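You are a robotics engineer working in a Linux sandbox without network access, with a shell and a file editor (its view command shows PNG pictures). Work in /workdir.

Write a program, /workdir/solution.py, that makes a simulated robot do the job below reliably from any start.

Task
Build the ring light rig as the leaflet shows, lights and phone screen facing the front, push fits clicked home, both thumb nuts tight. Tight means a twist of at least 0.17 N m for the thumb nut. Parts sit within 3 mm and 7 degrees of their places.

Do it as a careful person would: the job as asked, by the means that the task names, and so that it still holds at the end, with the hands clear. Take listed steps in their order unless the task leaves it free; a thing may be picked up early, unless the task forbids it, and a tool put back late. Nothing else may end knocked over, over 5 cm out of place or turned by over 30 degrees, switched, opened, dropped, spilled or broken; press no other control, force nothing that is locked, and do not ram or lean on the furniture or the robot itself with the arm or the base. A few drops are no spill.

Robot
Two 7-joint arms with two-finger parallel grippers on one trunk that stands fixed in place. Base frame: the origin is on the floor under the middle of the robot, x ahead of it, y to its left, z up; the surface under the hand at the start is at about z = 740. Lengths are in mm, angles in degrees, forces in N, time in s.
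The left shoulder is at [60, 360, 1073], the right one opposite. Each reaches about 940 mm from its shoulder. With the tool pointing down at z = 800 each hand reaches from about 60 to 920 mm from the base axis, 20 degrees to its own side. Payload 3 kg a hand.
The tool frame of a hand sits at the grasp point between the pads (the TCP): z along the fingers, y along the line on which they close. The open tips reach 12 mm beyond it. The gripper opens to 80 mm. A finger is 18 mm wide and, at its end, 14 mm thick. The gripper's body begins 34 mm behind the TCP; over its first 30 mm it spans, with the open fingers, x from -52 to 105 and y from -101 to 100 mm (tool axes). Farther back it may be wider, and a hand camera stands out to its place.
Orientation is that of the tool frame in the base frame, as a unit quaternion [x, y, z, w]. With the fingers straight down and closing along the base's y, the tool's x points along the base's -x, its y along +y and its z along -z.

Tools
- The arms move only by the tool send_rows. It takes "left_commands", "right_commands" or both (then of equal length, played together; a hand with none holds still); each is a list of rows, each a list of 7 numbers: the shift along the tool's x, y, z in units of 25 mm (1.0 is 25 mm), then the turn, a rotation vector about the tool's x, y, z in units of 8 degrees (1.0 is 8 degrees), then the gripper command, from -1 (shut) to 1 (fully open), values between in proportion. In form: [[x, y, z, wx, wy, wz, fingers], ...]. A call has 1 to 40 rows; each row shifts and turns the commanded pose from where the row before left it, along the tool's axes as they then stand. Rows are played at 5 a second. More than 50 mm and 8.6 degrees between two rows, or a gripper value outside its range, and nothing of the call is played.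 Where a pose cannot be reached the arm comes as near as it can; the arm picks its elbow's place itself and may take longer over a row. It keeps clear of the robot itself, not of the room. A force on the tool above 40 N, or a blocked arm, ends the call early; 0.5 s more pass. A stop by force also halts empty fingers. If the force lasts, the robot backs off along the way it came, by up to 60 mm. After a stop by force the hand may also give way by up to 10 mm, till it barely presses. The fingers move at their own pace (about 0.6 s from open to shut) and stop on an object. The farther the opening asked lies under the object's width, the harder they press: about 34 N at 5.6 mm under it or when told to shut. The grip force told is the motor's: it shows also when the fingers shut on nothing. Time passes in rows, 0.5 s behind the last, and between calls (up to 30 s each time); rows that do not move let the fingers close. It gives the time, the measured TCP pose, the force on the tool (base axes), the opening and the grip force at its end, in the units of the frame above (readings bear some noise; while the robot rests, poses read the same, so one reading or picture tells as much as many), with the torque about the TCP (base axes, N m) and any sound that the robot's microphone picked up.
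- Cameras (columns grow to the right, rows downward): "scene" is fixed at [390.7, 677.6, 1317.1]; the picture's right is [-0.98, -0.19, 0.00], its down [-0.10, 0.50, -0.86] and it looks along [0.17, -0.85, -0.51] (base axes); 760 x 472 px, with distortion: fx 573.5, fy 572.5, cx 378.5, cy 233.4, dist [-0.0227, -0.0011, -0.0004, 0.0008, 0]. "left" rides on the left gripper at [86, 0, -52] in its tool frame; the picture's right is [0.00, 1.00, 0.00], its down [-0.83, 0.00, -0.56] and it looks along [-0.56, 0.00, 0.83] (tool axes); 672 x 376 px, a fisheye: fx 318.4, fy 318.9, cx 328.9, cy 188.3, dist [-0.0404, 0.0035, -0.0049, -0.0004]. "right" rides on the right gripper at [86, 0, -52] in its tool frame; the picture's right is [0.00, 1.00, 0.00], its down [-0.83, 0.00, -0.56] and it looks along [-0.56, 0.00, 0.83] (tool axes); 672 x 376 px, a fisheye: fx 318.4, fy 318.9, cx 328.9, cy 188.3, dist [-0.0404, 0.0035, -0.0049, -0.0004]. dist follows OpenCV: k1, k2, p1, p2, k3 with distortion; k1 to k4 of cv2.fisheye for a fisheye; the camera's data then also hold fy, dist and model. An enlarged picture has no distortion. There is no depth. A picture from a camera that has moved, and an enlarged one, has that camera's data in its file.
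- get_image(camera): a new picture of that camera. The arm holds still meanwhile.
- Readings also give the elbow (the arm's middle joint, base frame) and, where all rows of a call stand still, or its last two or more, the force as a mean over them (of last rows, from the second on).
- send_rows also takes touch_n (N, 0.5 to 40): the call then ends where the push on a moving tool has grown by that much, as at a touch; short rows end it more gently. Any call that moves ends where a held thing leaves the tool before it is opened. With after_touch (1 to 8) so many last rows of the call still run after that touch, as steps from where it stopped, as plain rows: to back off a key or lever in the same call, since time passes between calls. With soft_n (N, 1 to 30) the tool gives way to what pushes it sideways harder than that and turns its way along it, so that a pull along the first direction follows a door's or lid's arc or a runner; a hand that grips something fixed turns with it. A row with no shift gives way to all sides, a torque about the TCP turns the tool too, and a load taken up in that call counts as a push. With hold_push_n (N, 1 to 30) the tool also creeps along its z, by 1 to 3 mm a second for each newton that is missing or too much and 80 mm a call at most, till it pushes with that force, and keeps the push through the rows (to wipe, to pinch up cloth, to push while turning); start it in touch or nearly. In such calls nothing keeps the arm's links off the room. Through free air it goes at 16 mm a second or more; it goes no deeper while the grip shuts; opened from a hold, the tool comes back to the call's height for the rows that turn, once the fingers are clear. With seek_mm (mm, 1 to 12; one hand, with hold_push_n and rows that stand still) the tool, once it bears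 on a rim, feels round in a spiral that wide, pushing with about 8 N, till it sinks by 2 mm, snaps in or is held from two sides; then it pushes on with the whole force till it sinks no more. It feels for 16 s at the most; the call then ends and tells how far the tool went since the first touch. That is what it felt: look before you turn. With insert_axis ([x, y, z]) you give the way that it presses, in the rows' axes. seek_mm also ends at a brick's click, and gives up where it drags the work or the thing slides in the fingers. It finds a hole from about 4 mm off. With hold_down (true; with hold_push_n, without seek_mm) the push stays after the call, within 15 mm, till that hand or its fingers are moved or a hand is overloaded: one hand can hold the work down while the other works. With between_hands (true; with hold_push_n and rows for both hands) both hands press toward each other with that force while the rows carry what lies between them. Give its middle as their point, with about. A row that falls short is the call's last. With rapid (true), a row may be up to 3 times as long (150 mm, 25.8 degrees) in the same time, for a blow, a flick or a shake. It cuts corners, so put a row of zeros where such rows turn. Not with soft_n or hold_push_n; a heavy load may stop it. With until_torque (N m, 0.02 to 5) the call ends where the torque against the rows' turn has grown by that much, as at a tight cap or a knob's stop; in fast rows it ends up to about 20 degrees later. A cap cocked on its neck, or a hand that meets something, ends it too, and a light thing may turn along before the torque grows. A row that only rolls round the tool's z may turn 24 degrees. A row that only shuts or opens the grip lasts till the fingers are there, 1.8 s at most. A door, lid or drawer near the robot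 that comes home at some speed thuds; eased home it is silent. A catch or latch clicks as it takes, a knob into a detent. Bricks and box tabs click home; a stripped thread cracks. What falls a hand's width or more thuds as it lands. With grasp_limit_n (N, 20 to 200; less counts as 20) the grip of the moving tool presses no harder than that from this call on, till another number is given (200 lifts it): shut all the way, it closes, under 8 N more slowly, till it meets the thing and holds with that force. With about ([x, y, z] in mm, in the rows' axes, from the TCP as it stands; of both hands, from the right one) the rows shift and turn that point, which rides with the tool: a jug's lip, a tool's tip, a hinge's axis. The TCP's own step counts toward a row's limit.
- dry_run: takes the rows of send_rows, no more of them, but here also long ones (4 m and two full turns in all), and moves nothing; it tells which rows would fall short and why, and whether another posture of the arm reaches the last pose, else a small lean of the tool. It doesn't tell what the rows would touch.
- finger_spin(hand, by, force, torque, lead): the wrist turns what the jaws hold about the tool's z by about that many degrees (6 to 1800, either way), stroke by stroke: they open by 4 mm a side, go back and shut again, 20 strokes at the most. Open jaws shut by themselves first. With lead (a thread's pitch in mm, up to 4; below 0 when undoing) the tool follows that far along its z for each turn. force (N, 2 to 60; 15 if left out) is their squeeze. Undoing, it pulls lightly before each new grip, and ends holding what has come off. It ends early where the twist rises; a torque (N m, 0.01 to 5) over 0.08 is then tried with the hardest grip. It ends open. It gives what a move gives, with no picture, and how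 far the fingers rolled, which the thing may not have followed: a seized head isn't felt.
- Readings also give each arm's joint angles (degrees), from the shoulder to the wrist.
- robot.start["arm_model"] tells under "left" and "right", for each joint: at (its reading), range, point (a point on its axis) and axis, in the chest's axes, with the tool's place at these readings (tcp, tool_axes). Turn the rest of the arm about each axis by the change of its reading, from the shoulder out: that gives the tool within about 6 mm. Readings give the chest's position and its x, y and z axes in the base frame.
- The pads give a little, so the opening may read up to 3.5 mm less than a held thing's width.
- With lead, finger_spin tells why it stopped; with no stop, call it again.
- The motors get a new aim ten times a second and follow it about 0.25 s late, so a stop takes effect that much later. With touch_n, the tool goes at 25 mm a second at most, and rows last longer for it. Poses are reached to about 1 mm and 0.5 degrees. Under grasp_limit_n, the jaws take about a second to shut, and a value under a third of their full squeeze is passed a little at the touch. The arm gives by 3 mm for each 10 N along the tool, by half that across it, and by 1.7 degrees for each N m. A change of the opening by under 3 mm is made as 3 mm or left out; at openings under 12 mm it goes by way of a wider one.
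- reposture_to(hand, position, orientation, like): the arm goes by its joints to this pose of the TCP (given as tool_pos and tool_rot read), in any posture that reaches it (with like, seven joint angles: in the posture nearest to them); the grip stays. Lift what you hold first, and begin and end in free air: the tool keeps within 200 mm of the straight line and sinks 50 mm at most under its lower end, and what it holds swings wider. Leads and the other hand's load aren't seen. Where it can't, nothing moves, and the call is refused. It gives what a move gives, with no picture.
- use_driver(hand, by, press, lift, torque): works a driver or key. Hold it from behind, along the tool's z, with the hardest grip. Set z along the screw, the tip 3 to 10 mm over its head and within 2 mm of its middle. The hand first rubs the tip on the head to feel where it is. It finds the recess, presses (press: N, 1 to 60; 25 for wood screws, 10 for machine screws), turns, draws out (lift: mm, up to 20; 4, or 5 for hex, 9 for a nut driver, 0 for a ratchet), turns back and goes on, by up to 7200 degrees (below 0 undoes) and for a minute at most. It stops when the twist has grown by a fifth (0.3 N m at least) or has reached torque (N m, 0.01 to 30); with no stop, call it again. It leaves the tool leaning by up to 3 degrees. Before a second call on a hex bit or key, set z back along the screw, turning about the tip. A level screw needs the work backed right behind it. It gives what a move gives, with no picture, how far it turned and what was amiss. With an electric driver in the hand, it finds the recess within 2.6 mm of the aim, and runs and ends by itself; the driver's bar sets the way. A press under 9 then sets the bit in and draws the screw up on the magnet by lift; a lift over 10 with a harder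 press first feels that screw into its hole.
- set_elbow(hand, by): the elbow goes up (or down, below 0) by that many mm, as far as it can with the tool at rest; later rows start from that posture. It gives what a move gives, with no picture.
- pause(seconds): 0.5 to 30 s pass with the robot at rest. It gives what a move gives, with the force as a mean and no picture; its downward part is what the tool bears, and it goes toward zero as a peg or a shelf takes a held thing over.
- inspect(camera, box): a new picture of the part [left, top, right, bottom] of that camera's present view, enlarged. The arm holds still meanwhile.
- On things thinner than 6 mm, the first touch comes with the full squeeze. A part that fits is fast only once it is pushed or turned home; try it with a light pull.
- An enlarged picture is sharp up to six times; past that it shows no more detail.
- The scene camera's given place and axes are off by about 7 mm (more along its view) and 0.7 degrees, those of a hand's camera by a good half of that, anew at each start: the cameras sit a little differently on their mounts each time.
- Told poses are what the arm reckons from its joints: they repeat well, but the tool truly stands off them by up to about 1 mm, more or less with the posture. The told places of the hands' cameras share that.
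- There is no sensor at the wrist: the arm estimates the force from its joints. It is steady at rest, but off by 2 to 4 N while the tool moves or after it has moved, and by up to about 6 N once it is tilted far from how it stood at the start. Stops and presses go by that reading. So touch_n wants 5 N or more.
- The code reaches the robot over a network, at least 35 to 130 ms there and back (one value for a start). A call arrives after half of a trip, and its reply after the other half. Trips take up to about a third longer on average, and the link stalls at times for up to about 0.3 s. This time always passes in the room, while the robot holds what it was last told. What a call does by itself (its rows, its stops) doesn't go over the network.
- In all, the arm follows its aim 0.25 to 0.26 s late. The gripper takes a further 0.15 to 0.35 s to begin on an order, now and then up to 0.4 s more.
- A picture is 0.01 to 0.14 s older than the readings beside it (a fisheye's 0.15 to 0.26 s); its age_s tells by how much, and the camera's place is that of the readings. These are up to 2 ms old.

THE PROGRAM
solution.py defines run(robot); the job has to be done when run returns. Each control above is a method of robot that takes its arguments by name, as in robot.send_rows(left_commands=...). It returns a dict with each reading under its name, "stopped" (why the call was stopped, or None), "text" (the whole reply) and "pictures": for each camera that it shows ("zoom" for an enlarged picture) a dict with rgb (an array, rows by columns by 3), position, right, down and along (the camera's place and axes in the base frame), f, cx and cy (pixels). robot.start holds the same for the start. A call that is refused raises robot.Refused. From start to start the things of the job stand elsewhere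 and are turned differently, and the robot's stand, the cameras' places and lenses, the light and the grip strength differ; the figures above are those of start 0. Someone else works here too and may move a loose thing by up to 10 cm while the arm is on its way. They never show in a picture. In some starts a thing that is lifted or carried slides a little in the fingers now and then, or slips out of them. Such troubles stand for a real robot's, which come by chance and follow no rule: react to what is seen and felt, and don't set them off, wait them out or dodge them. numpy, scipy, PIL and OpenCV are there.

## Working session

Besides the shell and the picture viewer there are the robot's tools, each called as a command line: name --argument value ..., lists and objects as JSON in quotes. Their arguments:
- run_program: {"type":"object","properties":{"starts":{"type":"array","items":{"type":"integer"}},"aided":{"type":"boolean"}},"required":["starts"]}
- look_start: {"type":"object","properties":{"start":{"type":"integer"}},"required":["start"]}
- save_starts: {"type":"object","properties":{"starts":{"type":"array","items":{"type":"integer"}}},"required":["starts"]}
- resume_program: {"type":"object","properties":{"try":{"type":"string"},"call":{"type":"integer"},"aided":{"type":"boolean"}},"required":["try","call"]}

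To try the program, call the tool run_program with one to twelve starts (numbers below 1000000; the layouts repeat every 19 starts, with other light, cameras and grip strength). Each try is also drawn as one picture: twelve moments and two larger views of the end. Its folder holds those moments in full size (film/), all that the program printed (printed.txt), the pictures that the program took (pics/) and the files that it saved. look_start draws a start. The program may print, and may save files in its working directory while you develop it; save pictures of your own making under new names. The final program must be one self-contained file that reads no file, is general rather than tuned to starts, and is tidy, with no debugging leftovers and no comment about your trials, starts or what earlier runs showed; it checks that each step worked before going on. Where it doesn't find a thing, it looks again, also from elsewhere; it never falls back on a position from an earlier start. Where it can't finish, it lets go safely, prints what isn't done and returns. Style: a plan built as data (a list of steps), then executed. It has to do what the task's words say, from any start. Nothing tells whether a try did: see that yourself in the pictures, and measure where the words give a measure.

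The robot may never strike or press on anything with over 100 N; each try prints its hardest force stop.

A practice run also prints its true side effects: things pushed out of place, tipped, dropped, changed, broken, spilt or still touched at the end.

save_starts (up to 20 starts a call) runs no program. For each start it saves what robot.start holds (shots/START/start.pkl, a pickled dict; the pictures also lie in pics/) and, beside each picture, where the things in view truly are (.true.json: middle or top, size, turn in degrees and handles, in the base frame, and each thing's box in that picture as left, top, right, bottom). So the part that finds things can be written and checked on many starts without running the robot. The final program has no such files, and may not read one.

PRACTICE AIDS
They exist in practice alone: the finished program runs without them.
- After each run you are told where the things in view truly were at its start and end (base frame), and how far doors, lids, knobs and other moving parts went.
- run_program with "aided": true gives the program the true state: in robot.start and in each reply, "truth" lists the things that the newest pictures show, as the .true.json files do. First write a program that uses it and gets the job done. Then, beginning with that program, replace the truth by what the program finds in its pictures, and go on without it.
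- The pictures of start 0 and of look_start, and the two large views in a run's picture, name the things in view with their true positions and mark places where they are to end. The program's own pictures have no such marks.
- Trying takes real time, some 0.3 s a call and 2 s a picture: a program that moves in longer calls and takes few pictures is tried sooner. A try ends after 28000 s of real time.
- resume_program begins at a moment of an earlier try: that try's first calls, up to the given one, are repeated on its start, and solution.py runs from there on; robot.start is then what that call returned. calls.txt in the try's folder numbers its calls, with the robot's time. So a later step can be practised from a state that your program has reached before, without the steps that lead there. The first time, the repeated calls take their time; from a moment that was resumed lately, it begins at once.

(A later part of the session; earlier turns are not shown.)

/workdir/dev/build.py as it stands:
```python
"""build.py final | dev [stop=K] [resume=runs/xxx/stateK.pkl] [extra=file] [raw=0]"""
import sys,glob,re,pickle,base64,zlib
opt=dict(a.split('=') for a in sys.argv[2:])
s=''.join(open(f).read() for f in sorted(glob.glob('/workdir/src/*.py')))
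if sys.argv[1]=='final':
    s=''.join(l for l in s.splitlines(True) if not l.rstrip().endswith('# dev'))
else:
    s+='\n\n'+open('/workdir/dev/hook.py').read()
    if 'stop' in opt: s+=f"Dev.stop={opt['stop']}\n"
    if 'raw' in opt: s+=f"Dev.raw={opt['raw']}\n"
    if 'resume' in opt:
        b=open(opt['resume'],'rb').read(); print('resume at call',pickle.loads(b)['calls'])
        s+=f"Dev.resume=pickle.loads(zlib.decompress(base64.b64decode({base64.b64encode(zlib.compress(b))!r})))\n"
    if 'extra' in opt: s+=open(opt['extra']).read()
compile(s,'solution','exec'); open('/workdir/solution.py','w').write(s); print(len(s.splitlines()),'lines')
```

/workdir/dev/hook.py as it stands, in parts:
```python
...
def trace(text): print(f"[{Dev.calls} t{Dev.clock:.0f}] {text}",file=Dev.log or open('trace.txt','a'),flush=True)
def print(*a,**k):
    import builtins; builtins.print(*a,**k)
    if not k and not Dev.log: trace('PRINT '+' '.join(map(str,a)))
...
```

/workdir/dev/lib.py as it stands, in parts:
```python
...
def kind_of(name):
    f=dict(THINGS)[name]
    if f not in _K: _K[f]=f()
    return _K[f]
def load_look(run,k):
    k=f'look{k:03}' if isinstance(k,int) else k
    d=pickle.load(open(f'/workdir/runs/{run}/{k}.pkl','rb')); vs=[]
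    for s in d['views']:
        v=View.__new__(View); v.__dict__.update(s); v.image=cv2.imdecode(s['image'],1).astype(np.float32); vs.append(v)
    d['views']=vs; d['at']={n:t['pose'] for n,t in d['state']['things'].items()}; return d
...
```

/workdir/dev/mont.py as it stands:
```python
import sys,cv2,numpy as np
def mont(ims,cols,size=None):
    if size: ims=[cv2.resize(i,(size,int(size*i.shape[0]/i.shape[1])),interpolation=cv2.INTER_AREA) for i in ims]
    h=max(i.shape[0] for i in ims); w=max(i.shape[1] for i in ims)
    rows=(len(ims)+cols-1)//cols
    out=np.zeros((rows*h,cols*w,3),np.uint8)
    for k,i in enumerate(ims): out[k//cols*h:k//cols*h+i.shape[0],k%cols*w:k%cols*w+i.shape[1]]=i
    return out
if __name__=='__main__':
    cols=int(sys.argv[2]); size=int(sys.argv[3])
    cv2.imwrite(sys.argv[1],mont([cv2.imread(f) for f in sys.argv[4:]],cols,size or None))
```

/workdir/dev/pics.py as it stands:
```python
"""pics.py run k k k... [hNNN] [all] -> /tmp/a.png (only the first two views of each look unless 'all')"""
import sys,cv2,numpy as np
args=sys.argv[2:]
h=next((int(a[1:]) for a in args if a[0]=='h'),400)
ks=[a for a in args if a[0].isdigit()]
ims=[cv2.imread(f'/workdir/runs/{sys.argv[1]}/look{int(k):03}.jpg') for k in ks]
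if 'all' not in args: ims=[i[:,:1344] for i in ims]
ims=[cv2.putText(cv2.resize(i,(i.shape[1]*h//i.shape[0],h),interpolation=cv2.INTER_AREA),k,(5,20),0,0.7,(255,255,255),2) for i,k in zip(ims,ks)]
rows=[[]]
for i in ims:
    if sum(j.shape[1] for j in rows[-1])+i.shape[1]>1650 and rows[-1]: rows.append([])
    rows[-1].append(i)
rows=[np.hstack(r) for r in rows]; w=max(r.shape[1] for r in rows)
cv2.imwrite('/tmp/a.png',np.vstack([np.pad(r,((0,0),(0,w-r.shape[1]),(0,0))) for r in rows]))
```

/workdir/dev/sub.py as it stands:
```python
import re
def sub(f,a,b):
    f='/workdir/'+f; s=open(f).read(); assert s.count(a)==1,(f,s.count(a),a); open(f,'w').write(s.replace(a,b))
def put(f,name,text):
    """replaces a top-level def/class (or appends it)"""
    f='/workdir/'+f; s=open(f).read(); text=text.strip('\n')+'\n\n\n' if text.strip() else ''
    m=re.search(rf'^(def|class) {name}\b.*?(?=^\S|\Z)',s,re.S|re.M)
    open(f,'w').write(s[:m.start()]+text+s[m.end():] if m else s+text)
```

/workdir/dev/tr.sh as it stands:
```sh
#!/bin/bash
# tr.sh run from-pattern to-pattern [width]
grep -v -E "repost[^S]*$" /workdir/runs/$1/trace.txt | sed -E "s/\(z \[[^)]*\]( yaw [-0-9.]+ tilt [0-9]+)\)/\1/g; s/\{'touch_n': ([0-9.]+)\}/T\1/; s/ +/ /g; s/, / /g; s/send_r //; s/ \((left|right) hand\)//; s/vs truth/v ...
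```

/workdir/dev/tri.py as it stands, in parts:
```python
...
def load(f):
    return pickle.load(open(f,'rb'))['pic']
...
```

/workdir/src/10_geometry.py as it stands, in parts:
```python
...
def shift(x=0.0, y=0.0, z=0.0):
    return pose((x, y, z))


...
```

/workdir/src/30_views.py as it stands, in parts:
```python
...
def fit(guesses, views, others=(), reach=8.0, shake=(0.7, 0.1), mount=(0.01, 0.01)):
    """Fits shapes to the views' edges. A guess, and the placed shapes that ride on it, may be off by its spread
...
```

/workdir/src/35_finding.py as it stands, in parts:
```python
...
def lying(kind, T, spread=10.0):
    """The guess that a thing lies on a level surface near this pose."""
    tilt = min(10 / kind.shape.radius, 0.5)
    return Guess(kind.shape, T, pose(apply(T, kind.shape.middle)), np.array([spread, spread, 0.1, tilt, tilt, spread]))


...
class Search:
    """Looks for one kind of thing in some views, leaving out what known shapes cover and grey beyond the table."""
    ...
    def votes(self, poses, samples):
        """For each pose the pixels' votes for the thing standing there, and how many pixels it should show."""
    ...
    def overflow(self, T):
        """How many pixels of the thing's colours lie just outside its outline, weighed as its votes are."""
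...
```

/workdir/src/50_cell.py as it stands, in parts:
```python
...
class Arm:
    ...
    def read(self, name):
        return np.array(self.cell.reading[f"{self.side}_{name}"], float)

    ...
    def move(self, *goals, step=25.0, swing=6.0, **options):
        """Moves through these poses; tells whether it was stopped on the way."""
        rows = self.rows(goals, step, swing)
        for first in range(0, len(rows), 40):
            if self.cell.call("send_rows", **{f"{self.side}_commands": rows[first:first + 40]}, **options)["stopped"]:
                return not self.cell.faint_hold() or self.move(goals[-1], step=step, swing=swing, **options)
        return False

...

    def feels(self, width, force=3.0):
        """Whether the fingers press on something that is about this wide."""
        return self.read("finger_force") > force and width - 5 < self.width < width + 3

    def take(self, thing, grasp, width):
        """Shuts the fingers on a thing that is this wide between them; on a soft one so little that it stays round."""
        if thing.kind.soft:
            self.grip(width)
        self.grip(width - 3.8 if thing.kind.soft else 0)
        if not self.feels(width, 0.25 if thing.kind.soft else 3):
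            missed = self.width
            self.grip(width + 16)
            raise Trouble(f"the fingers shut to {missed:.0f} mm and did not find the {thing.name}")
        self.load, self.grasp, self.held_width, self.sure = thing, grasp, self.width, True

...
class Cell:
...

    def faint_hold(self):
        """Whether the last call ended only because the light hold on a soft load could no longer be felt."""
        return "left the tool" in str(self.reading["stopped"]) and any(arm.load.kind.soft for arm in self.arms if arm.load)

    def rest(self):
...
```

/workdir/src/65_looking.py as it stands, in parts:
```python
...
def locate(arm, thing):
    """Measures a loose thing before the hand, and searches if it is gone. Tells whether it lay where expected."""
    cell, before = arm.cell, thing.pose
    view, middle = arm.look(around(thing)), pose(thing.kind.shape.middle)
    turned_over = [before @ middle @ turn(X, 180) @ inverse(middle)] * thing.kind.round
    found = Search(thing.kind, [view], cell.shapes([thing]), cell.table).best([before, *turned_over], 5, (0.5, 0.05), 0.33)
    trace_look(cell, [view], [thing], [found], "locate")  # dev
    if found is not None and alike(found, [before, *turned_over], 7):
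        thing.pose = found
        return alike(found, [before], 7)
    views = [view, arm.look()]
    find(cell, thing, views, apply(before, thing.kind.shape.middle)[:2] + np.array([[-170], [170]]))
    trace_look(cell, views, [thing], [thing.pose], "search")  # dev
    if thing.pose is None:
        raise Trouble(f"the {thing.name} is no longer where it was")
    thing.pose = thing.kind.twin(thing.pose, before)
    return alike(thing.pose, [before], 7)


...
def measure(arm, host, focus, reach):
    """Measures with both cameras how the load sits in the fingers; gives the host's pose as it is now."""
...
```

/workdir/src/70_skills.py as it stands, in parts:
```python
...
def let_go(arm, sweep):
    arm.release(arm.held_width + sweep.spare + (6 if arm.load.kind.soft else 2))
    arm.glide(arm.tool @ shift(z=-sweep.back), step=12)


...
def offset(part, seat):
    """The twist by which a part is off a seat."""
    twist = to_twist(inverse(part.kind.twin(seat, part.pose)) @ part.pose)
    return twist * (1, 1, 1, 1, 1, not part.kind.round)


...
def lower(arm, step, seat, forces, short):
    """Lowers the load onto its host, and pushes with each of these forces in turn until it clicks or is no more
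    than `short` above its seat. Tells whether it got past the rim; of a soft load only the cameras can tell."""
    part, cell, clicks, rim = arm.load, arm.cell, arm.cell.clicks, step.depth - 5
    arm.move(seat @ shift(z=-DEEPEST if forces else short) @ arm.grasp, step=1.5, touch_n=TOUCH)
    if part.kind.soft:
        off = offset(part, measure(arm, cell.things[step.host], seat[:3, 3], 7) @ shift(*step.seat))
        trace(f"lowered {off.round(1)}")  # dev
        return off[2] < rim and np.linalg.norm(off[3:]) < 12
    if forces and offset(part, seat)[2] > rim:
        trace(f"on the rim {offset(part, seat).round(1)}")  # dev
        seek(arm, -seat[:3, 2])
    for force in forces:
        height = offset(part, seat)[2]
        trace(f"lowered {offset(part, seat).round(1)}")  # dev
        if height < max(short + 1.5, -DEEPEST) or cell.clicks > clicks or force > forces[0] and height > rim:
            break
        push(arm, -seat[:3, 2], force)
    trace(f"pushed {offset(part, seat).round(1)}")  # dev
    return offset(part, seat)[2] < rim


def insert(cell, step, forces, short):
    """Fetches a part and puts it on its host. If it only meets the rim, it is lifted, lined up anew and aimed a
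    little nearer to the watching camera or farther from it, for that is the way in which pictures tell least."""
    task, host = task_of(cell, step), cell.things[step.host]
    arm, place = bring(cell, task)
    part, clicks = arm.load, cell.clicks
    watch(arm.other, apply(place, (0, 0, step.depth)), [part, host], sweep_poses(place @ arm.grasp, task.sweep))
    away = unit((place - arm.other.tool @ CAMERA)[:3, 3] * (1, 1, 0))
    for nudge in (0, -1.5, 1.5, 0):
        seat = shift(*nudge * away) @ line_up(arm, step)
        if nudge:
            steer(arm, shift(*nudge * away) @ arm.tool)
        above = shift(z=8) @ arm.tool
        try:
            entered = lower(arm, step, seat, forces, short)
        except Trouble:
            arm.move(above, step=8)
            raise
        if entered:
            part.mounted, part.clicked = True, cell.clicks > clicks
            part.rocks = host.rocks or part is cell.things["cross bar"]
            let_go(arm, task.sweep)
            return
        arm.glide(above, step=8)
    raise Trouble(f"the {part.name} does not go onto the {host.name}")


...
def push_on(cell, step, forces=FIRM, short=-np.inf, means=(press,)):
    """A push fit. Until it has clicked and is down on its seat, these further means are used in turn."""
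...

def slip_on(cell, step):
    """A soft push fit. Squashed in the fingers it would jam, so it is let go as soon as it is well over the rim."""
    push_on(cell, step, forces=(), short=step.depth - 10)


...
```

```bash
cd /workdir && python3 dev/pics.py 027_start6 13 14 15 16 h400; cat src/35_finding.py | sed -n 60,218p
```

```text
    """Each pixel's index into LABELS; the robot counts as hidden."""
    logs = np.log(view.image + 8) - view.wood
    features = np.dstack([logs.mean(2), logs[..., 0] - logs[..., 1], logs[..., 1] - logs[..., 2]])
    labels = np.ones(features.shape[:2], np.uint8)
    for index, ranges in enumerate(map(np.array, HUES.values()), 2):
        labels[np.all((features > ranges[:, 0]) & (features < ranges[:, 1]), 2)] = index
    coarse = np.mgrid[2:view.size[1]:4, 2:view.size[0]:4][::-1].transpose(1, 2, 0)
    clear = in_sight(view.on_level(coarse, TABLE).reshape(-1, 3), view.eye, view.balls, []).reshape(coarse.shape[:2])
    return labels * cv2.resize(np.uint8(clear & view.covers(coarse, 0)), view.size, interpolation=cv2.INTER_NEAREST)


def find_table(views):
    """The table's near right and far left corner: where, seen from above, bright wood ends."""
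    grid = np.mgrid[250:1350:5, -1100:800:5, TABLE:TABLE + 1][..., 0].transpose(1, 2, 0)
    total, count = 0, 1e-3
    for view in views:
        pixels = view.project(grid)
        label = view.lookup(view.hues, pixels) * view.covers(pixels)
        bright = np.clip(np.mean(np.log(view.lookup(view.image, pixels) + 8) - view.wood, -1), -0.5, 0.2) + 0.6
        total, count = total + bright * (label == LABELS.index("wood")), count + (label > 0)

    def first_edge(profile, length):
        rise = np.convolve(profile, [1, 1, 0, -1, -1], "valid")
        return 2 + np.argmax(rise[:-length] - rise[length:])

    top, (deep, wide) = total / count, TABLE_SIZE // 5
    column = first_edge(top[60:120].mean(0), wide)
    corner = grid[first_edge(np.percentile(top[:, column:column + wide], 60, axis=1), deep), column, :2]
    return np.array([corner, corner + TABLE_SIZE])


def inside(area, points, margin=0.0):
    return np.all((points[..., :2] > area[0] + margin) & (points[..., :2] < area[1] - margin), -1)


def lying(kind, T, spread=10.0):
    """The guess that a thing lies on a level surface near this pose."""
    tilt = min(10 / kind.shape.radius, 0.5)
    return Guess(kind.shape, T, pose(apply(T, kind.shape.middle)), np.array([spread, spread, 0.1, tilt, tilt, spread]))


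def levelled(T, before, about=(0, 0, 0)):
    """The pose `before`, shifted over the table and turned about the vertical to be most like T."""
    R, (x, y, _), pivot = T[:3, :3] @ before[:3, :3].T, apply(T, about), apply(before, about)
    return shift(x, y, pivot[2]) @ turn(Z, np.degrees(np.arctan2(R[1, 0] - R[0, 1], R[0, 0] + R[1, 1]))) @ pose(-pivot) @ before


class Search:
    """Looks for one kind of thing in some views, leaving out what known shapes cover and grey beyond the table."""

    def __init__(self, kind, views, known, table):
        self.kind, self.shape, self.views, self.known, self.maps = kind, kind.shape, views, known, []
        self.ballot = np.array([VOTES[colour] for colour in self.shape.skin_colour])
        for view in views:
            labels = view.hues * (1 - cv2.dilate(silhouette(view, known), np.ones((5, 5))))
            grey = np.nonzero(labels == LABELS.index("grey"))
            labels[grey] *= inside(table, view.on_level(np.column_stack(grey[::-1]), TABLE), 5)
            self.maps.append(labels)

    def votes(self, poses, samples):
        """For each pose the pixels' votes for the thing standing there, and how many pixels it should show."""
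        if len(poses) * samples > 100000:
            return np.hstack([self.votes(half, samples) for half in np.array_split(poses, 2)])
        shape = self.shape
        some = np.unique(np.linspace(0, len(shape.skin) - 1, samples).astype(int))
        points, normals = apply(poses, shape.skin[some]), shape.skin_normal[some] @ poses[:, :3, :3].transpose(0, 2, 1)
        total = np.zeros((2, len(poses)))
        for view, labels in zip(self.views, self.maps):
            way = view.eye - points
            facing = np.einsum("ijk,ijk->ij", way, normals)
            row, sample = np.nonzero(facing > 0)
            pixels = view.project(points[row, sample])
            label = view.lookup(labels, pixels) * view.covers(pixels, 0)
            far = np.linalg.norm(way[row, sample], axis=1)
            area = facing[row, sample] / far / np.maximum(far, 150) ** 2 * (label > 0)
            total += [np.bincount(row, weight, len(poses)) for weight in (area * self.ballot[some[sample], label], area)]
        return total * (320 * shape.spacing) ** 2 * len(shape.skin) / len(some)

    def overflow(self, T):
        """How many pixels of the thing's colours lie just outside its outline, weighed as its votes are."""
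        total, own = 0.0, self.ballot.max(0) >= 1
        for view, labels in zip(self.views, self.maps):
            far = np.linalg.norm(apply(T, self.shape.middle) - view.eye)
            away = cv2.distanceTransform(1 - silhouette(view, [(self.shape, T)]), cv2.DIST_L2, 3) * far / view.focal[0]
            total += np.sum(own[labels[(away > 4) & (away < 15)]]) * (320 / view.focal[0] * min(far / 150, 1)) ** 2
        return total

    def patches(self, colour, height):
        """Where the patches of a colour would lie if they were at this height."""
        found = []
        for view, labels in zip(self.views, self.maps):
            mask = cv2.morphologyEx((VOTES[colour][labels] >= 1).astype(np.uint8), cv2.MORPH_OPEN, np.ones((3, 3)))
            _, _, stats, middles = cv2.connectedComponentsWithStats(mask)
            found += list(view.on_level(middles[1:][stats[1:, cv2.CC_STAT_AREA] > 12], height))
        found = np.reshape(found, (-1, 3))
        return found[np.unique(np.round(found / 15), axis=0, return_index=True)[1]]

    def leading(self, poses, count):
        """The indices of the poses with the most votes, leaving out those that are much like a better one."""
        kept, corners = [], np.array(list(itertools.product(*zip(self.shape.low, self.shape.high))))
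        alike = max(4, 0.12 * np.median(self.shape.high - self.shape.low))
        for k in np.argsort(-self.votes(poses, 400)[0]):
            twins = apply(poses[k] @ self.kind.symmetry, corners)[:, None]
            if not kept or np.linalg.norm(twins - apply(poses[kept], corners), axis=3).max(2).min() > alike:
                kept.append(k)
                if len(kept) == count:
                    break
        return kept

    def climb(self, poses, frames, moves):
        """Improves each pose's votes by ever smaller moves, which are twists in its frame."""
        sizes = np.geomspace(4 + self.shape.radius / 8, 1, 4)
        steps = np.array([[np.eye(4)] + [from_twist(sign * size * np.array(move)) for move in moves for sign in (1, -1)]
                          for size in sizes])
        local, frames, stage = inverse(frames) @ poses, frames.copy(), np.zeros(len(poses), int)
        for _ in range(20):
            busy = np.flatnonzero(stage < len(sizes))
            if len(busy):
                tried = frames[busy, None] @ steps[stage[busy]]
                best = self.votes((tried @ local[busy, None]).reshape(-1, 4, 4), 500)[0].reshape(len(busy), -1).argmax(1)
                frames[busy] = tried[np.arange(len(busy)), best]
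                stage[busy] += best == 0
        return frames @ local

    def best(self, poses, spread, shake=(0.7, 0.1), least=0.22):
        """Of these resting poses, once fitted, the one that both colours and edges bear out best; or None."""
        found, most = None, 0.0
        for start in poses:
            (T,), (support,), _ = fit([lying(self.kind, start, spread)], self.views, self.known, shake=shake)
            T = levelled(T, start, self.shape.middle)
            (votes,), (shown,) = self.votes(T[None], 3000)
            merit = (votes - 0.5 * self.overflow(T)) * support ** 2
            if DEBUG: print('   ', apply(T, self.shape.middle), T[2,:3], f'{np.degrees(np.arctan2(T[1,0],T[0,0])):.0f} {votes:.0f} {votes/(shown+1e-9):.2f} {support:.2f} {merit:.0f}')  # dev
            if votes > 0.1 * shown and support > least and merit > most:
                found, most = T, merit
        return found

    def at_rest(self, area, floors=(TABLE,), shake=(0.7, 0.1)):
        """The pose of the thing as it lies within the area, on a surface at one of these heights; or None."""
        shape, poses, pivots = self.shape, [], []
        for rest, floor, colour in itertools.product(self.kind.rests, floors, np.unique(shape.skin_colour)):
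            seen = np.maximum(shape.skin_normal @ rest[2, :3] + 0.2, 0)
            if seen[shape.skin_colour == colour].sum() > 0.2 * seen.sum():
                middle = np.average(apply(rest, shape.skin), 0, seen * (shape.skin_colour == colour))
                period = 360 / len(self.kind.symmetry) if abs(rest[2, 2]) > 0.99 else 360
                turned = [turn(Z, yaw) @ shift(*-middle) @ rest for yaw in self.kind.yaws if yaw < period]
                spots = self.patches(colour, floor + middle[2])
                for spot, T in itertools.product(spots[inside(area, spots)], turned):
                    poses.append(pose(spot) @ T)
                    pivots.append(pose(spot))
        if not poses:
            return None
        poses, pivots = np.array(poses), np.array(pivots)
        kept = self.leading(poses, 36)
        poses = self.climb(poses[kept], pivots[kept], np.eye(6)[[0, 1, 5]] * [[1], [1], [min(80 / shape.radius, 2)]])
        poses = poses[inside(area, apply(poses, shape.middle))]
        return self.best(poses[self.leading(poses, 7)], 10, shake) if len(poses) else None
```

View /tmp/a.png

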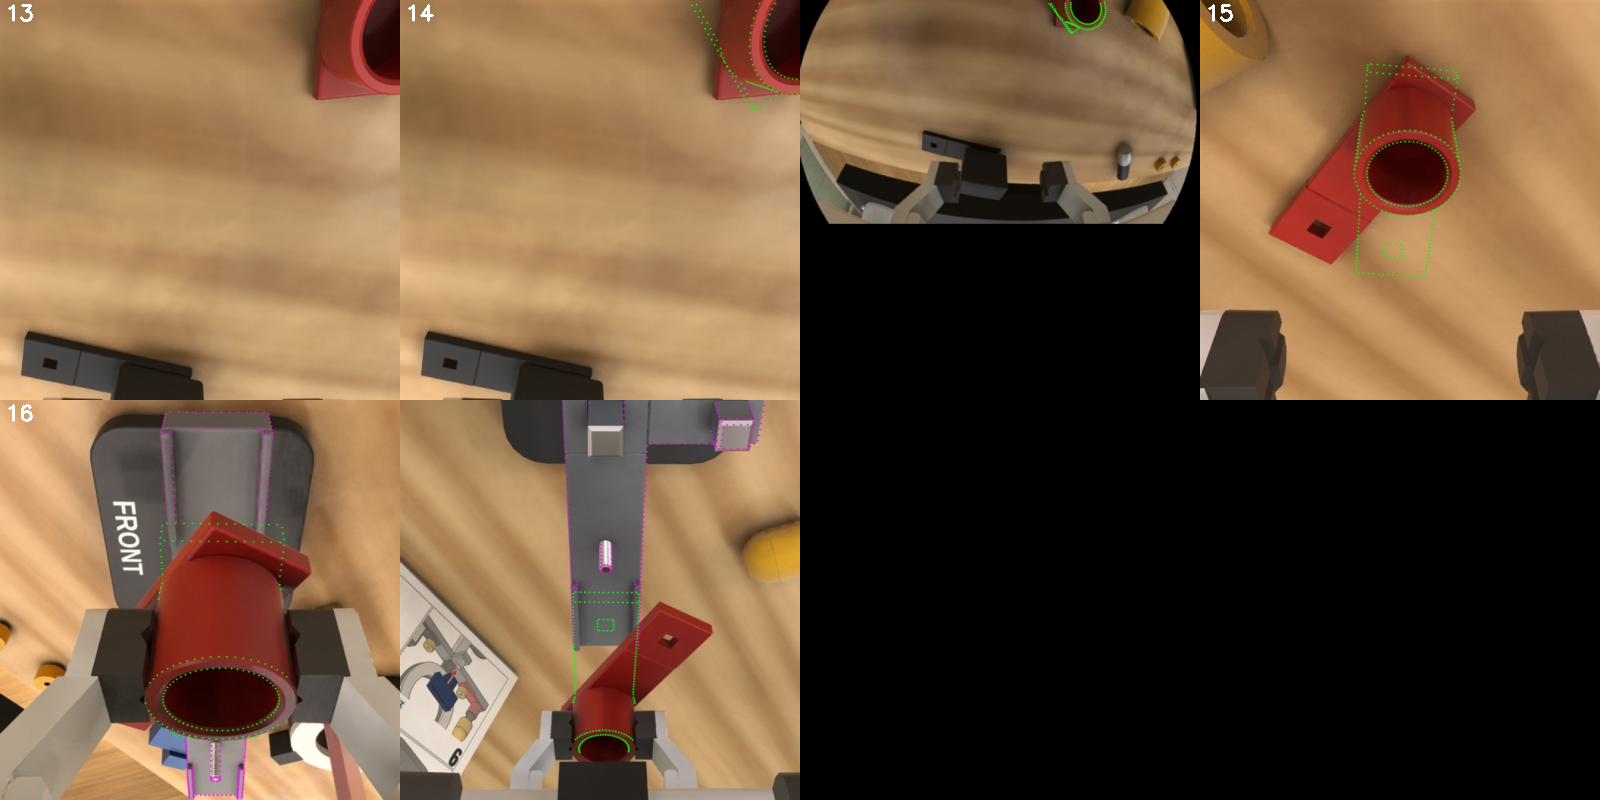

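```bash
cd /workdir && cat dev/lib.py | head -60; cat > /tmp/loc.py <<'EOF'
import sys,glob,re
sys.path.insert(0,'/workdir/dev')
from lib import *
import collections
out=collections.defaultdict(list)
for run in sorted(glob.glob('/workdir/runs/02[3-9]*')):
    for l in open(run+'/trace.txt'):
        m=re.search(r'#(\d+) locate: (.*?) \[',l)
        if m:
            f=f'{run}/look{int(m[1]):03}.pkl'
            try: d=pickle.load(open(f,'rb'))
            except Exception: continue
            print(run[-11:],m[1],m[2]) if 0 else 0
            out[m[2]].append((run.split('/')[-1],int(m[1])))
print({k:len(v) for k,v in out.items()})
EOF
python3 /tmp/loc.py
```

```text
import glob,pickle,sys,time,json,os
sys.path.insert(0,'/workdir/dev')
from mont import mont
for _f in sorted(glob.glob('/workdir/src/*.py')): exec(compile(open(_f).read(),_f,'exec'))
np.set_printoptions(precision=2,suppress=True,linewidth=170)
TN={'weighted base':'base','cross bar':'bar','microphone holder':'holder','fill light':'fill_light','pink phone':'phone','square column':'column','thumb nut':'thumb_nut','microphone':'microphone','foam windshield':'foam','ring light':'ring_light','phone cradle':'cradle','phone rest':'phone_rest','leaflet':'leaflet'}
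def true_pose(t,kind):
    n=TN[t['name']]; R=turn(Z,t['yaw'])
    R={'ring_light':R@turn(X,-90),'cradle':R@turn(X,98),'microphone':R@turn(Z,180)@turn(Y,90),'foam':R@turn(Z,180)@turn(Y,88)}.get(n,R) if t['tilt']>45 else R
    return pose(t['centre'])@R@shift(*-kind.shape.middle)
def overlay(view,items,scale=1,col=(0,255,0)):
    im=cv2.resize(view.image[...,::-1].astype(np.uint8),None,fx=scale,fy=scale,interpolation=cv2.INTER_CUBIC).copy()
    for i,(sh,T) in enumerate(items):
        idx=view.visible_edges(sh,T,[(s,t) for j,(s,t) in enumerate(items) if j!=i])
        for u in view.project(apply(T,sh.edge[idx])):
            cv2.circle(im,tuple(((u+0.5)*scale*16-8).astype(int)),12,col,-1,cv2.LINE_AA,4)
    return im
def load_survey(n,run='011'):
    out,truth=pickle.load(open(f'/workdir/runs/{run}_start{n}/survey.pkl','rb'))
    st=out[0][2]; K={h:Kinematics(st,h) for h in('left','right')}; views=[]
    for side,pic,rd in out:
        balls=[]
        for h in K:
            q=np.array([rd[h+'_joint angles']]); T=pose(rd[h+'_tool_pos'],Rotation.from_quat(rd[h+'_tool_rot']).as_matrix())
            c,r=joined(K[h].balls(q),hand_balls(T,rd[h+'_grip_width'])); balls.append((c[0],r))
        v=View(pic,side,np.eye(4),joined(*balls)); views.append(v)
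    T=[]
    for t in truth:
        if not any(t['name']==u['name'] and np.abs(np.subtract(t['centre'],u['centre'])).max()<5 for u in T): T.append(t)
    return st,views,T
DEBUG=False
_K={}
def kind_of(name):
    f=dict(THINGS)[name]
    if f not in _K: _K[f]=f()
    return _K[f]
def load_look(run,k):
    k=f'look{k:03}' if isinstance(k,int) else k
    d=pickle.load(open(f'/workdir/runs/{run}/{k}.pkl','rb')); vs=[]
    for s in d['views']:
        v=View.__new__(View); v.__dict__.update(s); v.image=cv2.imdecode(s['image'],1).astype(np.float32); vs.append(v)
    d['views']=vs; d['at']={n:t['pose'] for n,t in d['state']['things'].items()}; return d
def show(views,items,f='/tmp/o.png',cols=2,scale=1):
    ims=[overlay(v,items,scale) for v in views]; h=max(i.shape[0] for i in ims); ims=[np.pad(i,((0,h-i.shape[0]),(0,0),(0,0))) for i in ims]
    ims+=[0*ims[0]]*(-len(ims)%cols); cv2.imwrite(f,np.vstack([np.hstack(ims[k:k+cols]) for k in range(0,len(ims),cols)]))
{'phone cradle': 6, 'phone': 4, 'base': 36, 'column': 8, 'cross bar': 9, 'microphone holder': 19, 'fill light': 9, 'first thumb nut': 8, 'second thumb nut': 9, 'microphone': 6, 'foam windshield': 22, 'ring light': 3}
```

```bash
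cd /workdir && cat > /tmp/loc.py <<'EOF'
import sys,glob,re
sys.path.insert(0,'/workdir/dev')
from lib import *
import collections
out=collections.defaultdict(list)
for run in sorted(glob.glob('/workdir/runs/02[3-9]*')):
    for l in open(run+'/trace.txt'):
        m=re.search(r'#(\d+) locate: (.*?) \[',l)
        if m:
            try: d=load_look(run.split('/')[-1],int(m[1]))
            except Exception as e: continue
            n=m[2]; k=kind_of(n); T=d['poses'][0]
            known=[(kind_of(o).hull,P) for o,P in d['at'].items() if o!=n and P is not None]
            s=Search(k,d['views'],known,d['state']['table'])
            _,(sup,),_=fit([lying(k,T,2)],d['views'],known,shake=(0.5,0.05))
            (v,),(sh,)=s.votes(T[None],3000)
            out[n].append(f"{sup:.2f}/{v/sh:.2f}/{s.overflow(T)/sh:.2f}")
for k,v in out.items(): print(k,' '.join(sorted(v)[:14]))
EOF
OMP_NUM_THREADS=1 python3 /tmp/loc.py
```

```text
phone cradle 0.62/0.96/0.00 0.63/0.97/0.00 0.66/0.96/0.00 0.67/0.95/0.00 0.67/0.96/0.00 0.69/0.89/0.00
phone 0.75/0.66/0.00 0.76/0.37/0.00 0.81/0.88/0.00 0.82/0.97/0.00
base 0.51/0.97/0.07 0.52/0.95/0.00 0.57/0.96/0.00 0.59/0.85/0.00 0.59/0.92/0.00 0.59/0.95/0.00 0.60/0.70/0.02 0.60/0.96/0.00 0.60/0.96/0.00 0.61/0.80/0.00 0.61/0.84/0.00 0.61/0.90/0.01 0.61/0.94/0.00 0.61/0.96/0.00
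column 0.63/0.37/0.00 0.65/0.20/0.00 0.66/0.36/0.00 0.66/0.38/0.00 0.67/0.35/0.00 0.69/0.20/0.00 0.70/0.62/0.00 0.76/0.34/0.00
cross bar 0.53/0.75/0.00 0.53/0.88/0.00 0.54/0.91/0.00 0.57/0.85/0.00 0.58/0.96/0.00 0.60/0.93/0.00 0.60/0.94/0.00 0.64/0.86/0.00 0.64/0.91/0.00
microphone holder 0.36/0.53/0.17 0.37/0.56/0.16 0.37/0.59/0.14 0.37/0.61/0.13 0.38/0.69/0.09 0.38/0.73/0.08 0.39/0.54/0.15 0.39/0.70/0.11 0.40/0.80/0.04 0.57/0.95/0.00 0.58/0.95/0.00 0.62/0.95/0.00 0.63/0.97/0.00 0.64/0.96/0.00
fill light 0.52/0.96/0.00 0.68/0.97/0.02 0.68/0.98/0.00 0.78/0.97/0.00 0.79/0.97/0.06 0.81/0.89/0.02 0.81/0.96/0.00 0.81/0.97/0.02 0.84/0.95/0.01
first thumb nut 0.42/0.80/0.00 0.57/0.93/0.00 0.58/0.93/0.00 0.60/0.91/0.00 0.62/0.92/0.00 0.63/0.92/0.00 0.65/0.93/0.00 0.71/0.93/0.00
second thumb nut 0.59/0.93/0.00 0.63/0.93/0.00 0.63/0.93/0.00 0.63/0.94/0.00 0.64/0.92/0.00 0.66/0.92/0.00 0.68/0.92/0.00 0.68/0.93/0.00 0.72/0.93/0.00
microphone 0.67/0.80/0.00 0.69/0.76/0.00 0.69/0.81/0.00 0.70/0.63/0.00 0.71/0.81/0.00 0.72/0.79/0.00
foam windshield 0.48/0.32/0.00 0.48/0.37/0.00 0.49/0.71/0.00 0.49/0.71/0.00 0.50/0.72/0.00 0.50/0.73/0.00 0.51/0.73/0.00 0.52/0.72/0.00 0.53/0.72/0.00 0.53/0.72/0.00 0.54/0.71/0.00 0.54/0.71/0.00 0.55/0.72/0.00 0.57/0.73/0.00
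ring light 0.70/0.84/0.00 0.71/0.67/0.14 0.77/0.84/0.01
```

```bash
cd /workdir && dev/tr.sh 027_start8 "step 8" "step 9" 170 | grep -B7 -A3 "slipped" | head -50;  dev/tr.sh 027_start4 "step 5" "step 6" 170 | grep -B7 -A6 "slipped"; grep "=====" runs/027_start4/trace.txt | cut -c1-70
```

```text
[291] ===== step 8 second thumb nut (cpu 158)
[291] route right 1.0 grasp [ 0. 0. 21.] [ 0. -0. -1.] w25
[294] r 1 -> [523.8 -112.6 830.6] F[0.2 -0.5 0.2] M[-0.09 -0.09 -0.05] w41.4/0
[296] #26 locate: second thumb nut [ 525. -112.8 748. ] vs [1. 0.2 0. ] yaw -35.0 tilt 0
[297] r 4 T8.0 -> [525.1 -112.9 761.6] F[0.4 -0.5 -0.3] M[-0.13 -0.02 0.06] w41.4/0
[298] r 1 -> [525.2 -112.9 761.6] F[0.4 -0.7 -0.2] M[-0.13 -0.02 0.07] w24.5/30
[299] r 4 -> [525.6 -112.8 801.9] F[0.5 -1.0 -0.2] M[-0.04 0.02 -0.01] w24.8/0
[299] PRINT second thumb nut: the second thumb nut slipped out of the fingers
[300] r repost -> [525.1 -113.0 802.0] F[0.4 -1.0 -0.2] M[-0.03 0.0 0.02] w0.0/15 dq107 STOP stopped: the held thing left the tool
[300] PRINT A look is left out: the right arm was stopped: stopped: the held thing left the tool; the commanded pose is now the measured one
[316] #27 survey table [ 405. -795.] mounts [array([-2.5 2.1 6.3 -0.1 0.2 0.1]) array([ 1.4 3.2 -7.3 0.3 -0.2 -0.2])]
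--
[316] route right 1.0 grasp [ 0. 0. 21.] [ 0. -0. -1.] w25
[318] r 1 -> [525.1 -112.8 831.0] F[-1.1 -0.8 -0.4] M[-0.06 -0.22 0.14] w41.0/0
[320] #28 locate: second thumb nut [ 525.7 -112.2 748. ] vs [ 0.7 -0.2 0. ] yaw -41.0 tilt 0
[321] r 4 T8.0 -> [526.3 -112.1 760.5] F[-0.7 0.5 -1.2] M[-0.13 -0.1 0.14] w41.0/0
[322] r 1 -> [526.3 -112.1 760.6] F[-0.5 0.5 -1.3] M[-0.15 -0.08 0.13] w24.5/29
[323] r 5 -> [525.7 -112.2 800.5] F[-0.6 -0.4 -0.8] M[0.01 -0.16 0.0] w24.5/29
[324] r repost -> [611.7 -167.0 901.0] F[0.3 -0.5 -0.7] M[-0.02 0.02 0.08] w0.0/18 dq0 HEARD thud STOP stopped: the held thing left the tool
[324] PRINT second thumb nut: the second thumb nut slipped out of the fingers
[325] r repost -> [611.7 -167.0 901.1] F[0.4 -0.5 -0.8] M[-0.03 0.02 0.07] w0.0/18 dq116 STOP stopped: the held thing left the tool
[325] PRINT A look is left out: the right arm was stopped: stopped: the held thing left the tool; the commanded pose is now the measured one
[342] #29 survey table [ 405. -795.] mounts [array([-2.5 2.1 6.3 -0.1 0.2 0.1]) array([ 1.4 3.2 -7.3 0.3 -0.2 -0.2])]
[132] ===== step 5 microphone holder (cpu 109)
[132] route left 0.8 grasp [-56. 0. 25.] [ 0. 0. -1.] w30
[135] l 1 -> [660.4 80.3 835.4] F[1.8 -1.1 0.4] M[0.15 0.26 0.08] w47.5/0
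[137] #15 locate: microphone holder [687.5 78.2 756. ] vs [1.5 1.2 0. ] yaw -5.0 tilt 0
[138] l 4 T8.0 -> [662.4 80.6 764.7] F[0.1 -0.4 -2.8] M[0.17 0.14 0.18] w47.5/0
[139] l 1 -> [662.4 80.6 764.7] F[0.8 -1.2 -2.4] M[0.24 0.19 0.21] w28.1/39
[140] l 5 -> [662.2 80.8 804.5] F[2.6 1.8 -1.5] M[-0.21 0.41 0.01] w28.1/0
[140] PRINT microphone holder: the microphone holder slipped out of the fingers
[141] r repost -> [585.9 -200.2 1028.1] F[0.8 -0.8 -0.8] M[0.3 0.03 0.06] w26.1/0 dq142 STOP stopped: the held thing left the tool
[141] PRINT A look is left out: the right arm was stopped: stopped: the held thing left the tool; the commanded pose is now the measured one
[157] #16 survey table [ 505. -800.] mounts [array([ 1.2 -0.2 2.4 0.2 -0.2 0.1]) array([ 2.9 2.2 6.1 0.  0.  -0.2])]
[157] base [1. 0.5 0. ] ; leaflet [ 7.9 2.6 -0.5] ; ring ligh [ 0.3 -1. 0. ] ; cross bar [ 0.5 0.2 -0.5] ; phone [ 1.4 -0.6 0. ] ; microphon [0.6 0.4 0. ] ; phone cra [ 0
[157] route left 0.7 grasp [-56. 0. 25.] [ 0. 0. -1.] w30
[159] l 1 -> [654.7 96.1 834.8] F[2.9 0.9 -3.1] M[-0.1 0.4 0.21] w45.5/0
[0 t0] ===== step 0 table (cpu 1)
[31 t76] ===== step 1 base (cpu 27)
[45 t129] ===== step 2 loose parts (cpu 97)
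[45 t129] ===== step 3 column (cpu 102)
[93 t176] ===== step 4 cross bar (cpu 106)
[132 t227] ===== step 5 microphone holder (cpu 109)
[192 t309] ===== step 6 fill light (cpu 118)
[229 t355] ===== step 7 first thumb nut (cpu 124)
[339 t700] ===== step 8 second thumb nut (cpu 135)
[443 t1021] ===== step 9 microphone (cpu 149)
[479 t1077] ===== step 10 foam windshield (cpu 159)
[776 t1348] ===== step 11 ring light (cpu 236)
[817 t1405] ===== step 12 phone cradle (cpu 247)
[875 t1487] ===== step 13 phone (cpu 266)
```

```bash
cd /workdir && cat > /tmp/ed.py <<'EOF'
from sub import *
f='src/70_skills.py'
sub(f,'''    than `short` above its seat. Tells whether it got past the rim; of a soft load only the cameras can tell."""''',
'''    than `short` above its seat. Tells whether it got past the rim, or as far as it was meant to."""''')
sub(f,'''    if part.kind.soft:
        off = offset(part, measure(arm, cell.things[step.host], seat[:3, 3], 7) @ shift(*step.seat))
        trace(f"lowered {off.round(1)}")  # dev
        return off[2] < rim and np.linalg.norm(off[3:]) < 12
''','')
sub(f,'''    return offset(part, seat)[2] < rim
''','''    return offset(part, seat)[2] < max(rim, short + 1.5)
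''')
sub(f,'''            part.mounted, part.clicked = True, cell.clicks > clicks
            part.rocks = host.rocks or part is cell.things["cross bar"]
            let_go(arm, task.sweep)
''','''            part.mounted, part.rocks = True, host.rocks or part is cell.things["cross bar"]
            let_go(arm, task.sweep)
            part.clicked = cell.clicks > clicks
''')
put(f,'slip_on','''def slip_on(cell, step):
    """A soft push fit. Squashed in the fingers it would jam, so it is let go on its host's tip and slides down."""
    push_on(cell, step, forces=(), short=step.depth - 2)
''')
f='src/50_cell.py'
sub(f,'''    def faint_hold(self):
        """Whether the last call ended only because the light hold on a soft load could no longer be felt."""
        return "left the tool" in str(self.reading["stopped"]) and any(arm.load.kind.soft for arm in self.arms if arm.load)
''','''    def false_alarm(self):
        """Whether the last call ended only for a loss that is already known, or a soft load that is hard to feel."""
        return "left the tool" in str(self.reading["stopped"])
''')
s=open(f).read().replace('faint_hold','false_alarm'); open(f,'w').write(s)
sub(f,'''    def feels(self, width, force=3.0):
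        """Whether the fingers press on something that is about this wide."""
        return self.read("finger_force") > force and width - 5 < self.width < width + 3

''','')
sub(f,'''        if not self.feels(width, 0.25 if thing.kind.soft else 3):
''','''        force, give = (0.25, 8) if thing.kind.soft else (3, 5)
        if self.read("finger_force") < force or not width - give < self.width < width + 3:
''')
f='src/65_looking.py'
sub(f,'''5, (0.5, 0.05), 0.33)''','''5, (0.5, 0.05), 0.47)''')
EOF
PYTHONPATH=dev python3 /tmp/ed.py; grep -n "feels(" src/*.py; python3 dev/build.py dev resume=runs/027_start8/state10.pkl
```

```text
resume at call 481
2341 lines
```

resume_program --try "027_start8" --call 481 --aided true

```text
start 8: the program ran to its end; ended at 1407 s after 181 calls; force stops 0; side effects: none; picture: runs/028_start8/film.png
truly, at the start (base frame, mm): weighted base middle [736.0, -107.0, 761.0], turned 4.0 degrees; cross bar middle [740.0, 171.0, 756.0], turned -91.0 degrees; microphone holder middle [564.0, -215.0, 756.0], turned -110.0 degrees; fill light middle [479.0, 213.0, 766.0], turned -49.0 degrees; pink phone middle [698.0, -334.0, 823.0], turned -112.0 degrees; square column middle [444.0, -226.0, 802.0], turned -52.0 degrees; thumb nut middle [524.0, -113.0, 748.0], turned -35.0 degrees; thumb nut middle [460.0, -107.0, 748.0], turned -73.0 degrees; microphone middle [527.0, 120.0, 751.0], turned -43.0 degrees; foam windshield middle [522.0, -8.0, 758.0], turned 142.0 degrees; ring light middle [696.0, -502.0, 752.0], turned -95.0 degrees; phone cradle middle [522.0, -315.0, 753.0], turned 172.0 degrees; phone rest middle [698.0, -334.0, 755.0], turned -112.0 degrees
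truly, at the end (base frame, mm): weighted base middle [765.0, -105.0, 761.0], turned -76.0 degrees; cross bar middle [751.0, -108.0, 865.0], turned -76.0 degrees; microphone holder middle [750.0, -6.0, 878.0], turned -76.0 degrees; fill light middle [800.0, -203.0, 888.0], turned -76.0 degrees; pink phone middle [723.0, -115.0, 959.0], turned -78.0 degrees; square column middle [774.0, -102.0, 822.0], turned 14.0 degrees; thumb nut middle [791.0, -170.0, 876.0], turned -29.0 degrees; thumb nut middle [757.0, -35.0, 876.0], turned -126.0 degrees; microphone middle [743.0, 19.0, 904.0], turned -165.0 degrees; foam windshield middle [743.0, 19.0, 936.0], turned -173.0 degrees; ring light middle [774.0, -102.0, 955.0], turned -75.0 degrees; phone cradle middle [724.0, -115.0, 889.0], turned 103.0 degrees
The rig is built.
```

```bash
cd /workdir; dev/tr.sh 028_start8 "step 10" "" 170 | grep -E "====|lowered|pushed|PRINT|sits|route|HEARD|rim" | cut -c1-150
```

```text
[481] ===== step 10 foam windshield (cpu 2)
[481] ===== step 10 foam windshield (cpu 2)
[481] route right 1.5 grasp [ 0. 0. 22.] [ 0. 0.7 -0.7] w38
[508] pushed [ 0.4 -0.6 23.4 -0.3 -0.1 0. ]
[515] foam windshield sits [ 0.2 0.3 3.2 -0.4 0.2 -0. ]
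[522] l 21 T8.0 -> [744.3 18.8 965.6] F[-0.1 1.8 4.8] M[0.07 0.12 0.09] w0.0/22 HEARD snap STOP row 19: touch
[529] foam windshield sits [ 0.5 -0.4 0.4 -0.5 -0.5 0. ]
[529] ===== step 11 ring light (cpu 18)
[529] route right 5.4 grasp [ 3. -5. 172.] [-0.5 0.9 0. ] w26
[556] lowered [ 0.4 0.7 2. 0.2 -0.3 0.2]
[557] lowered [-0.2 2.3 1.9 0.6 -0.3 0.2]
[558] r 32 T23 -> [751.4 -110.3 1033.9] F[1.0 -1.9 -0.9] M[-0.09 -0.41 0.52] w24.8/29 HEARD snap STOP row 15: touch
[558] lowered [-1.4 3.2 0.8 1.1 0.1 0.3]
[558] pushed [-1.4 3.2 0.8 1.1 0.1 0.3]
[565] ring light sits [-1.3 -0.4 1. 0. -0.3 0.4]
[565] ===== step 12 phone cradle (cpu 35)
[565] route left 3.8 grasp [0. 6. 8.] [ 0. -1. -0.3] w28
[594] pushed [ 0.6 -0. 3.6 0.2 -0.3 -0.2]
[601] phone cradle sits [-0.1 0.4 1.1 -1. 0. -1.8]
[609] phone cradle sits [ 0.1 -0.4 1.3 0.2 -0. -1.5]
[614] l 1 -> [723.6 -115.1 883.2] F[-3.1 1.2 2.3] M[-0.19 0.13 0.15] w65.9/29 HEARD snap
[622] phone cradle sits [-0.1 -0.2 -0. 0.3 -0. -1.5]
[622] ===== step 13 phone (cpu 57)
[622] route right 0.6 grasp [ 0. 0. 120.] [ 0. -0. -1.] w70
[650] pushed [-0.9 -0.9 0.5 -0.1 0.1 0.2]
[657] phone sits [-0.5 -1.1 0.3 0.1 0.1 0.5]
[662] PRINT The rig is built.
```

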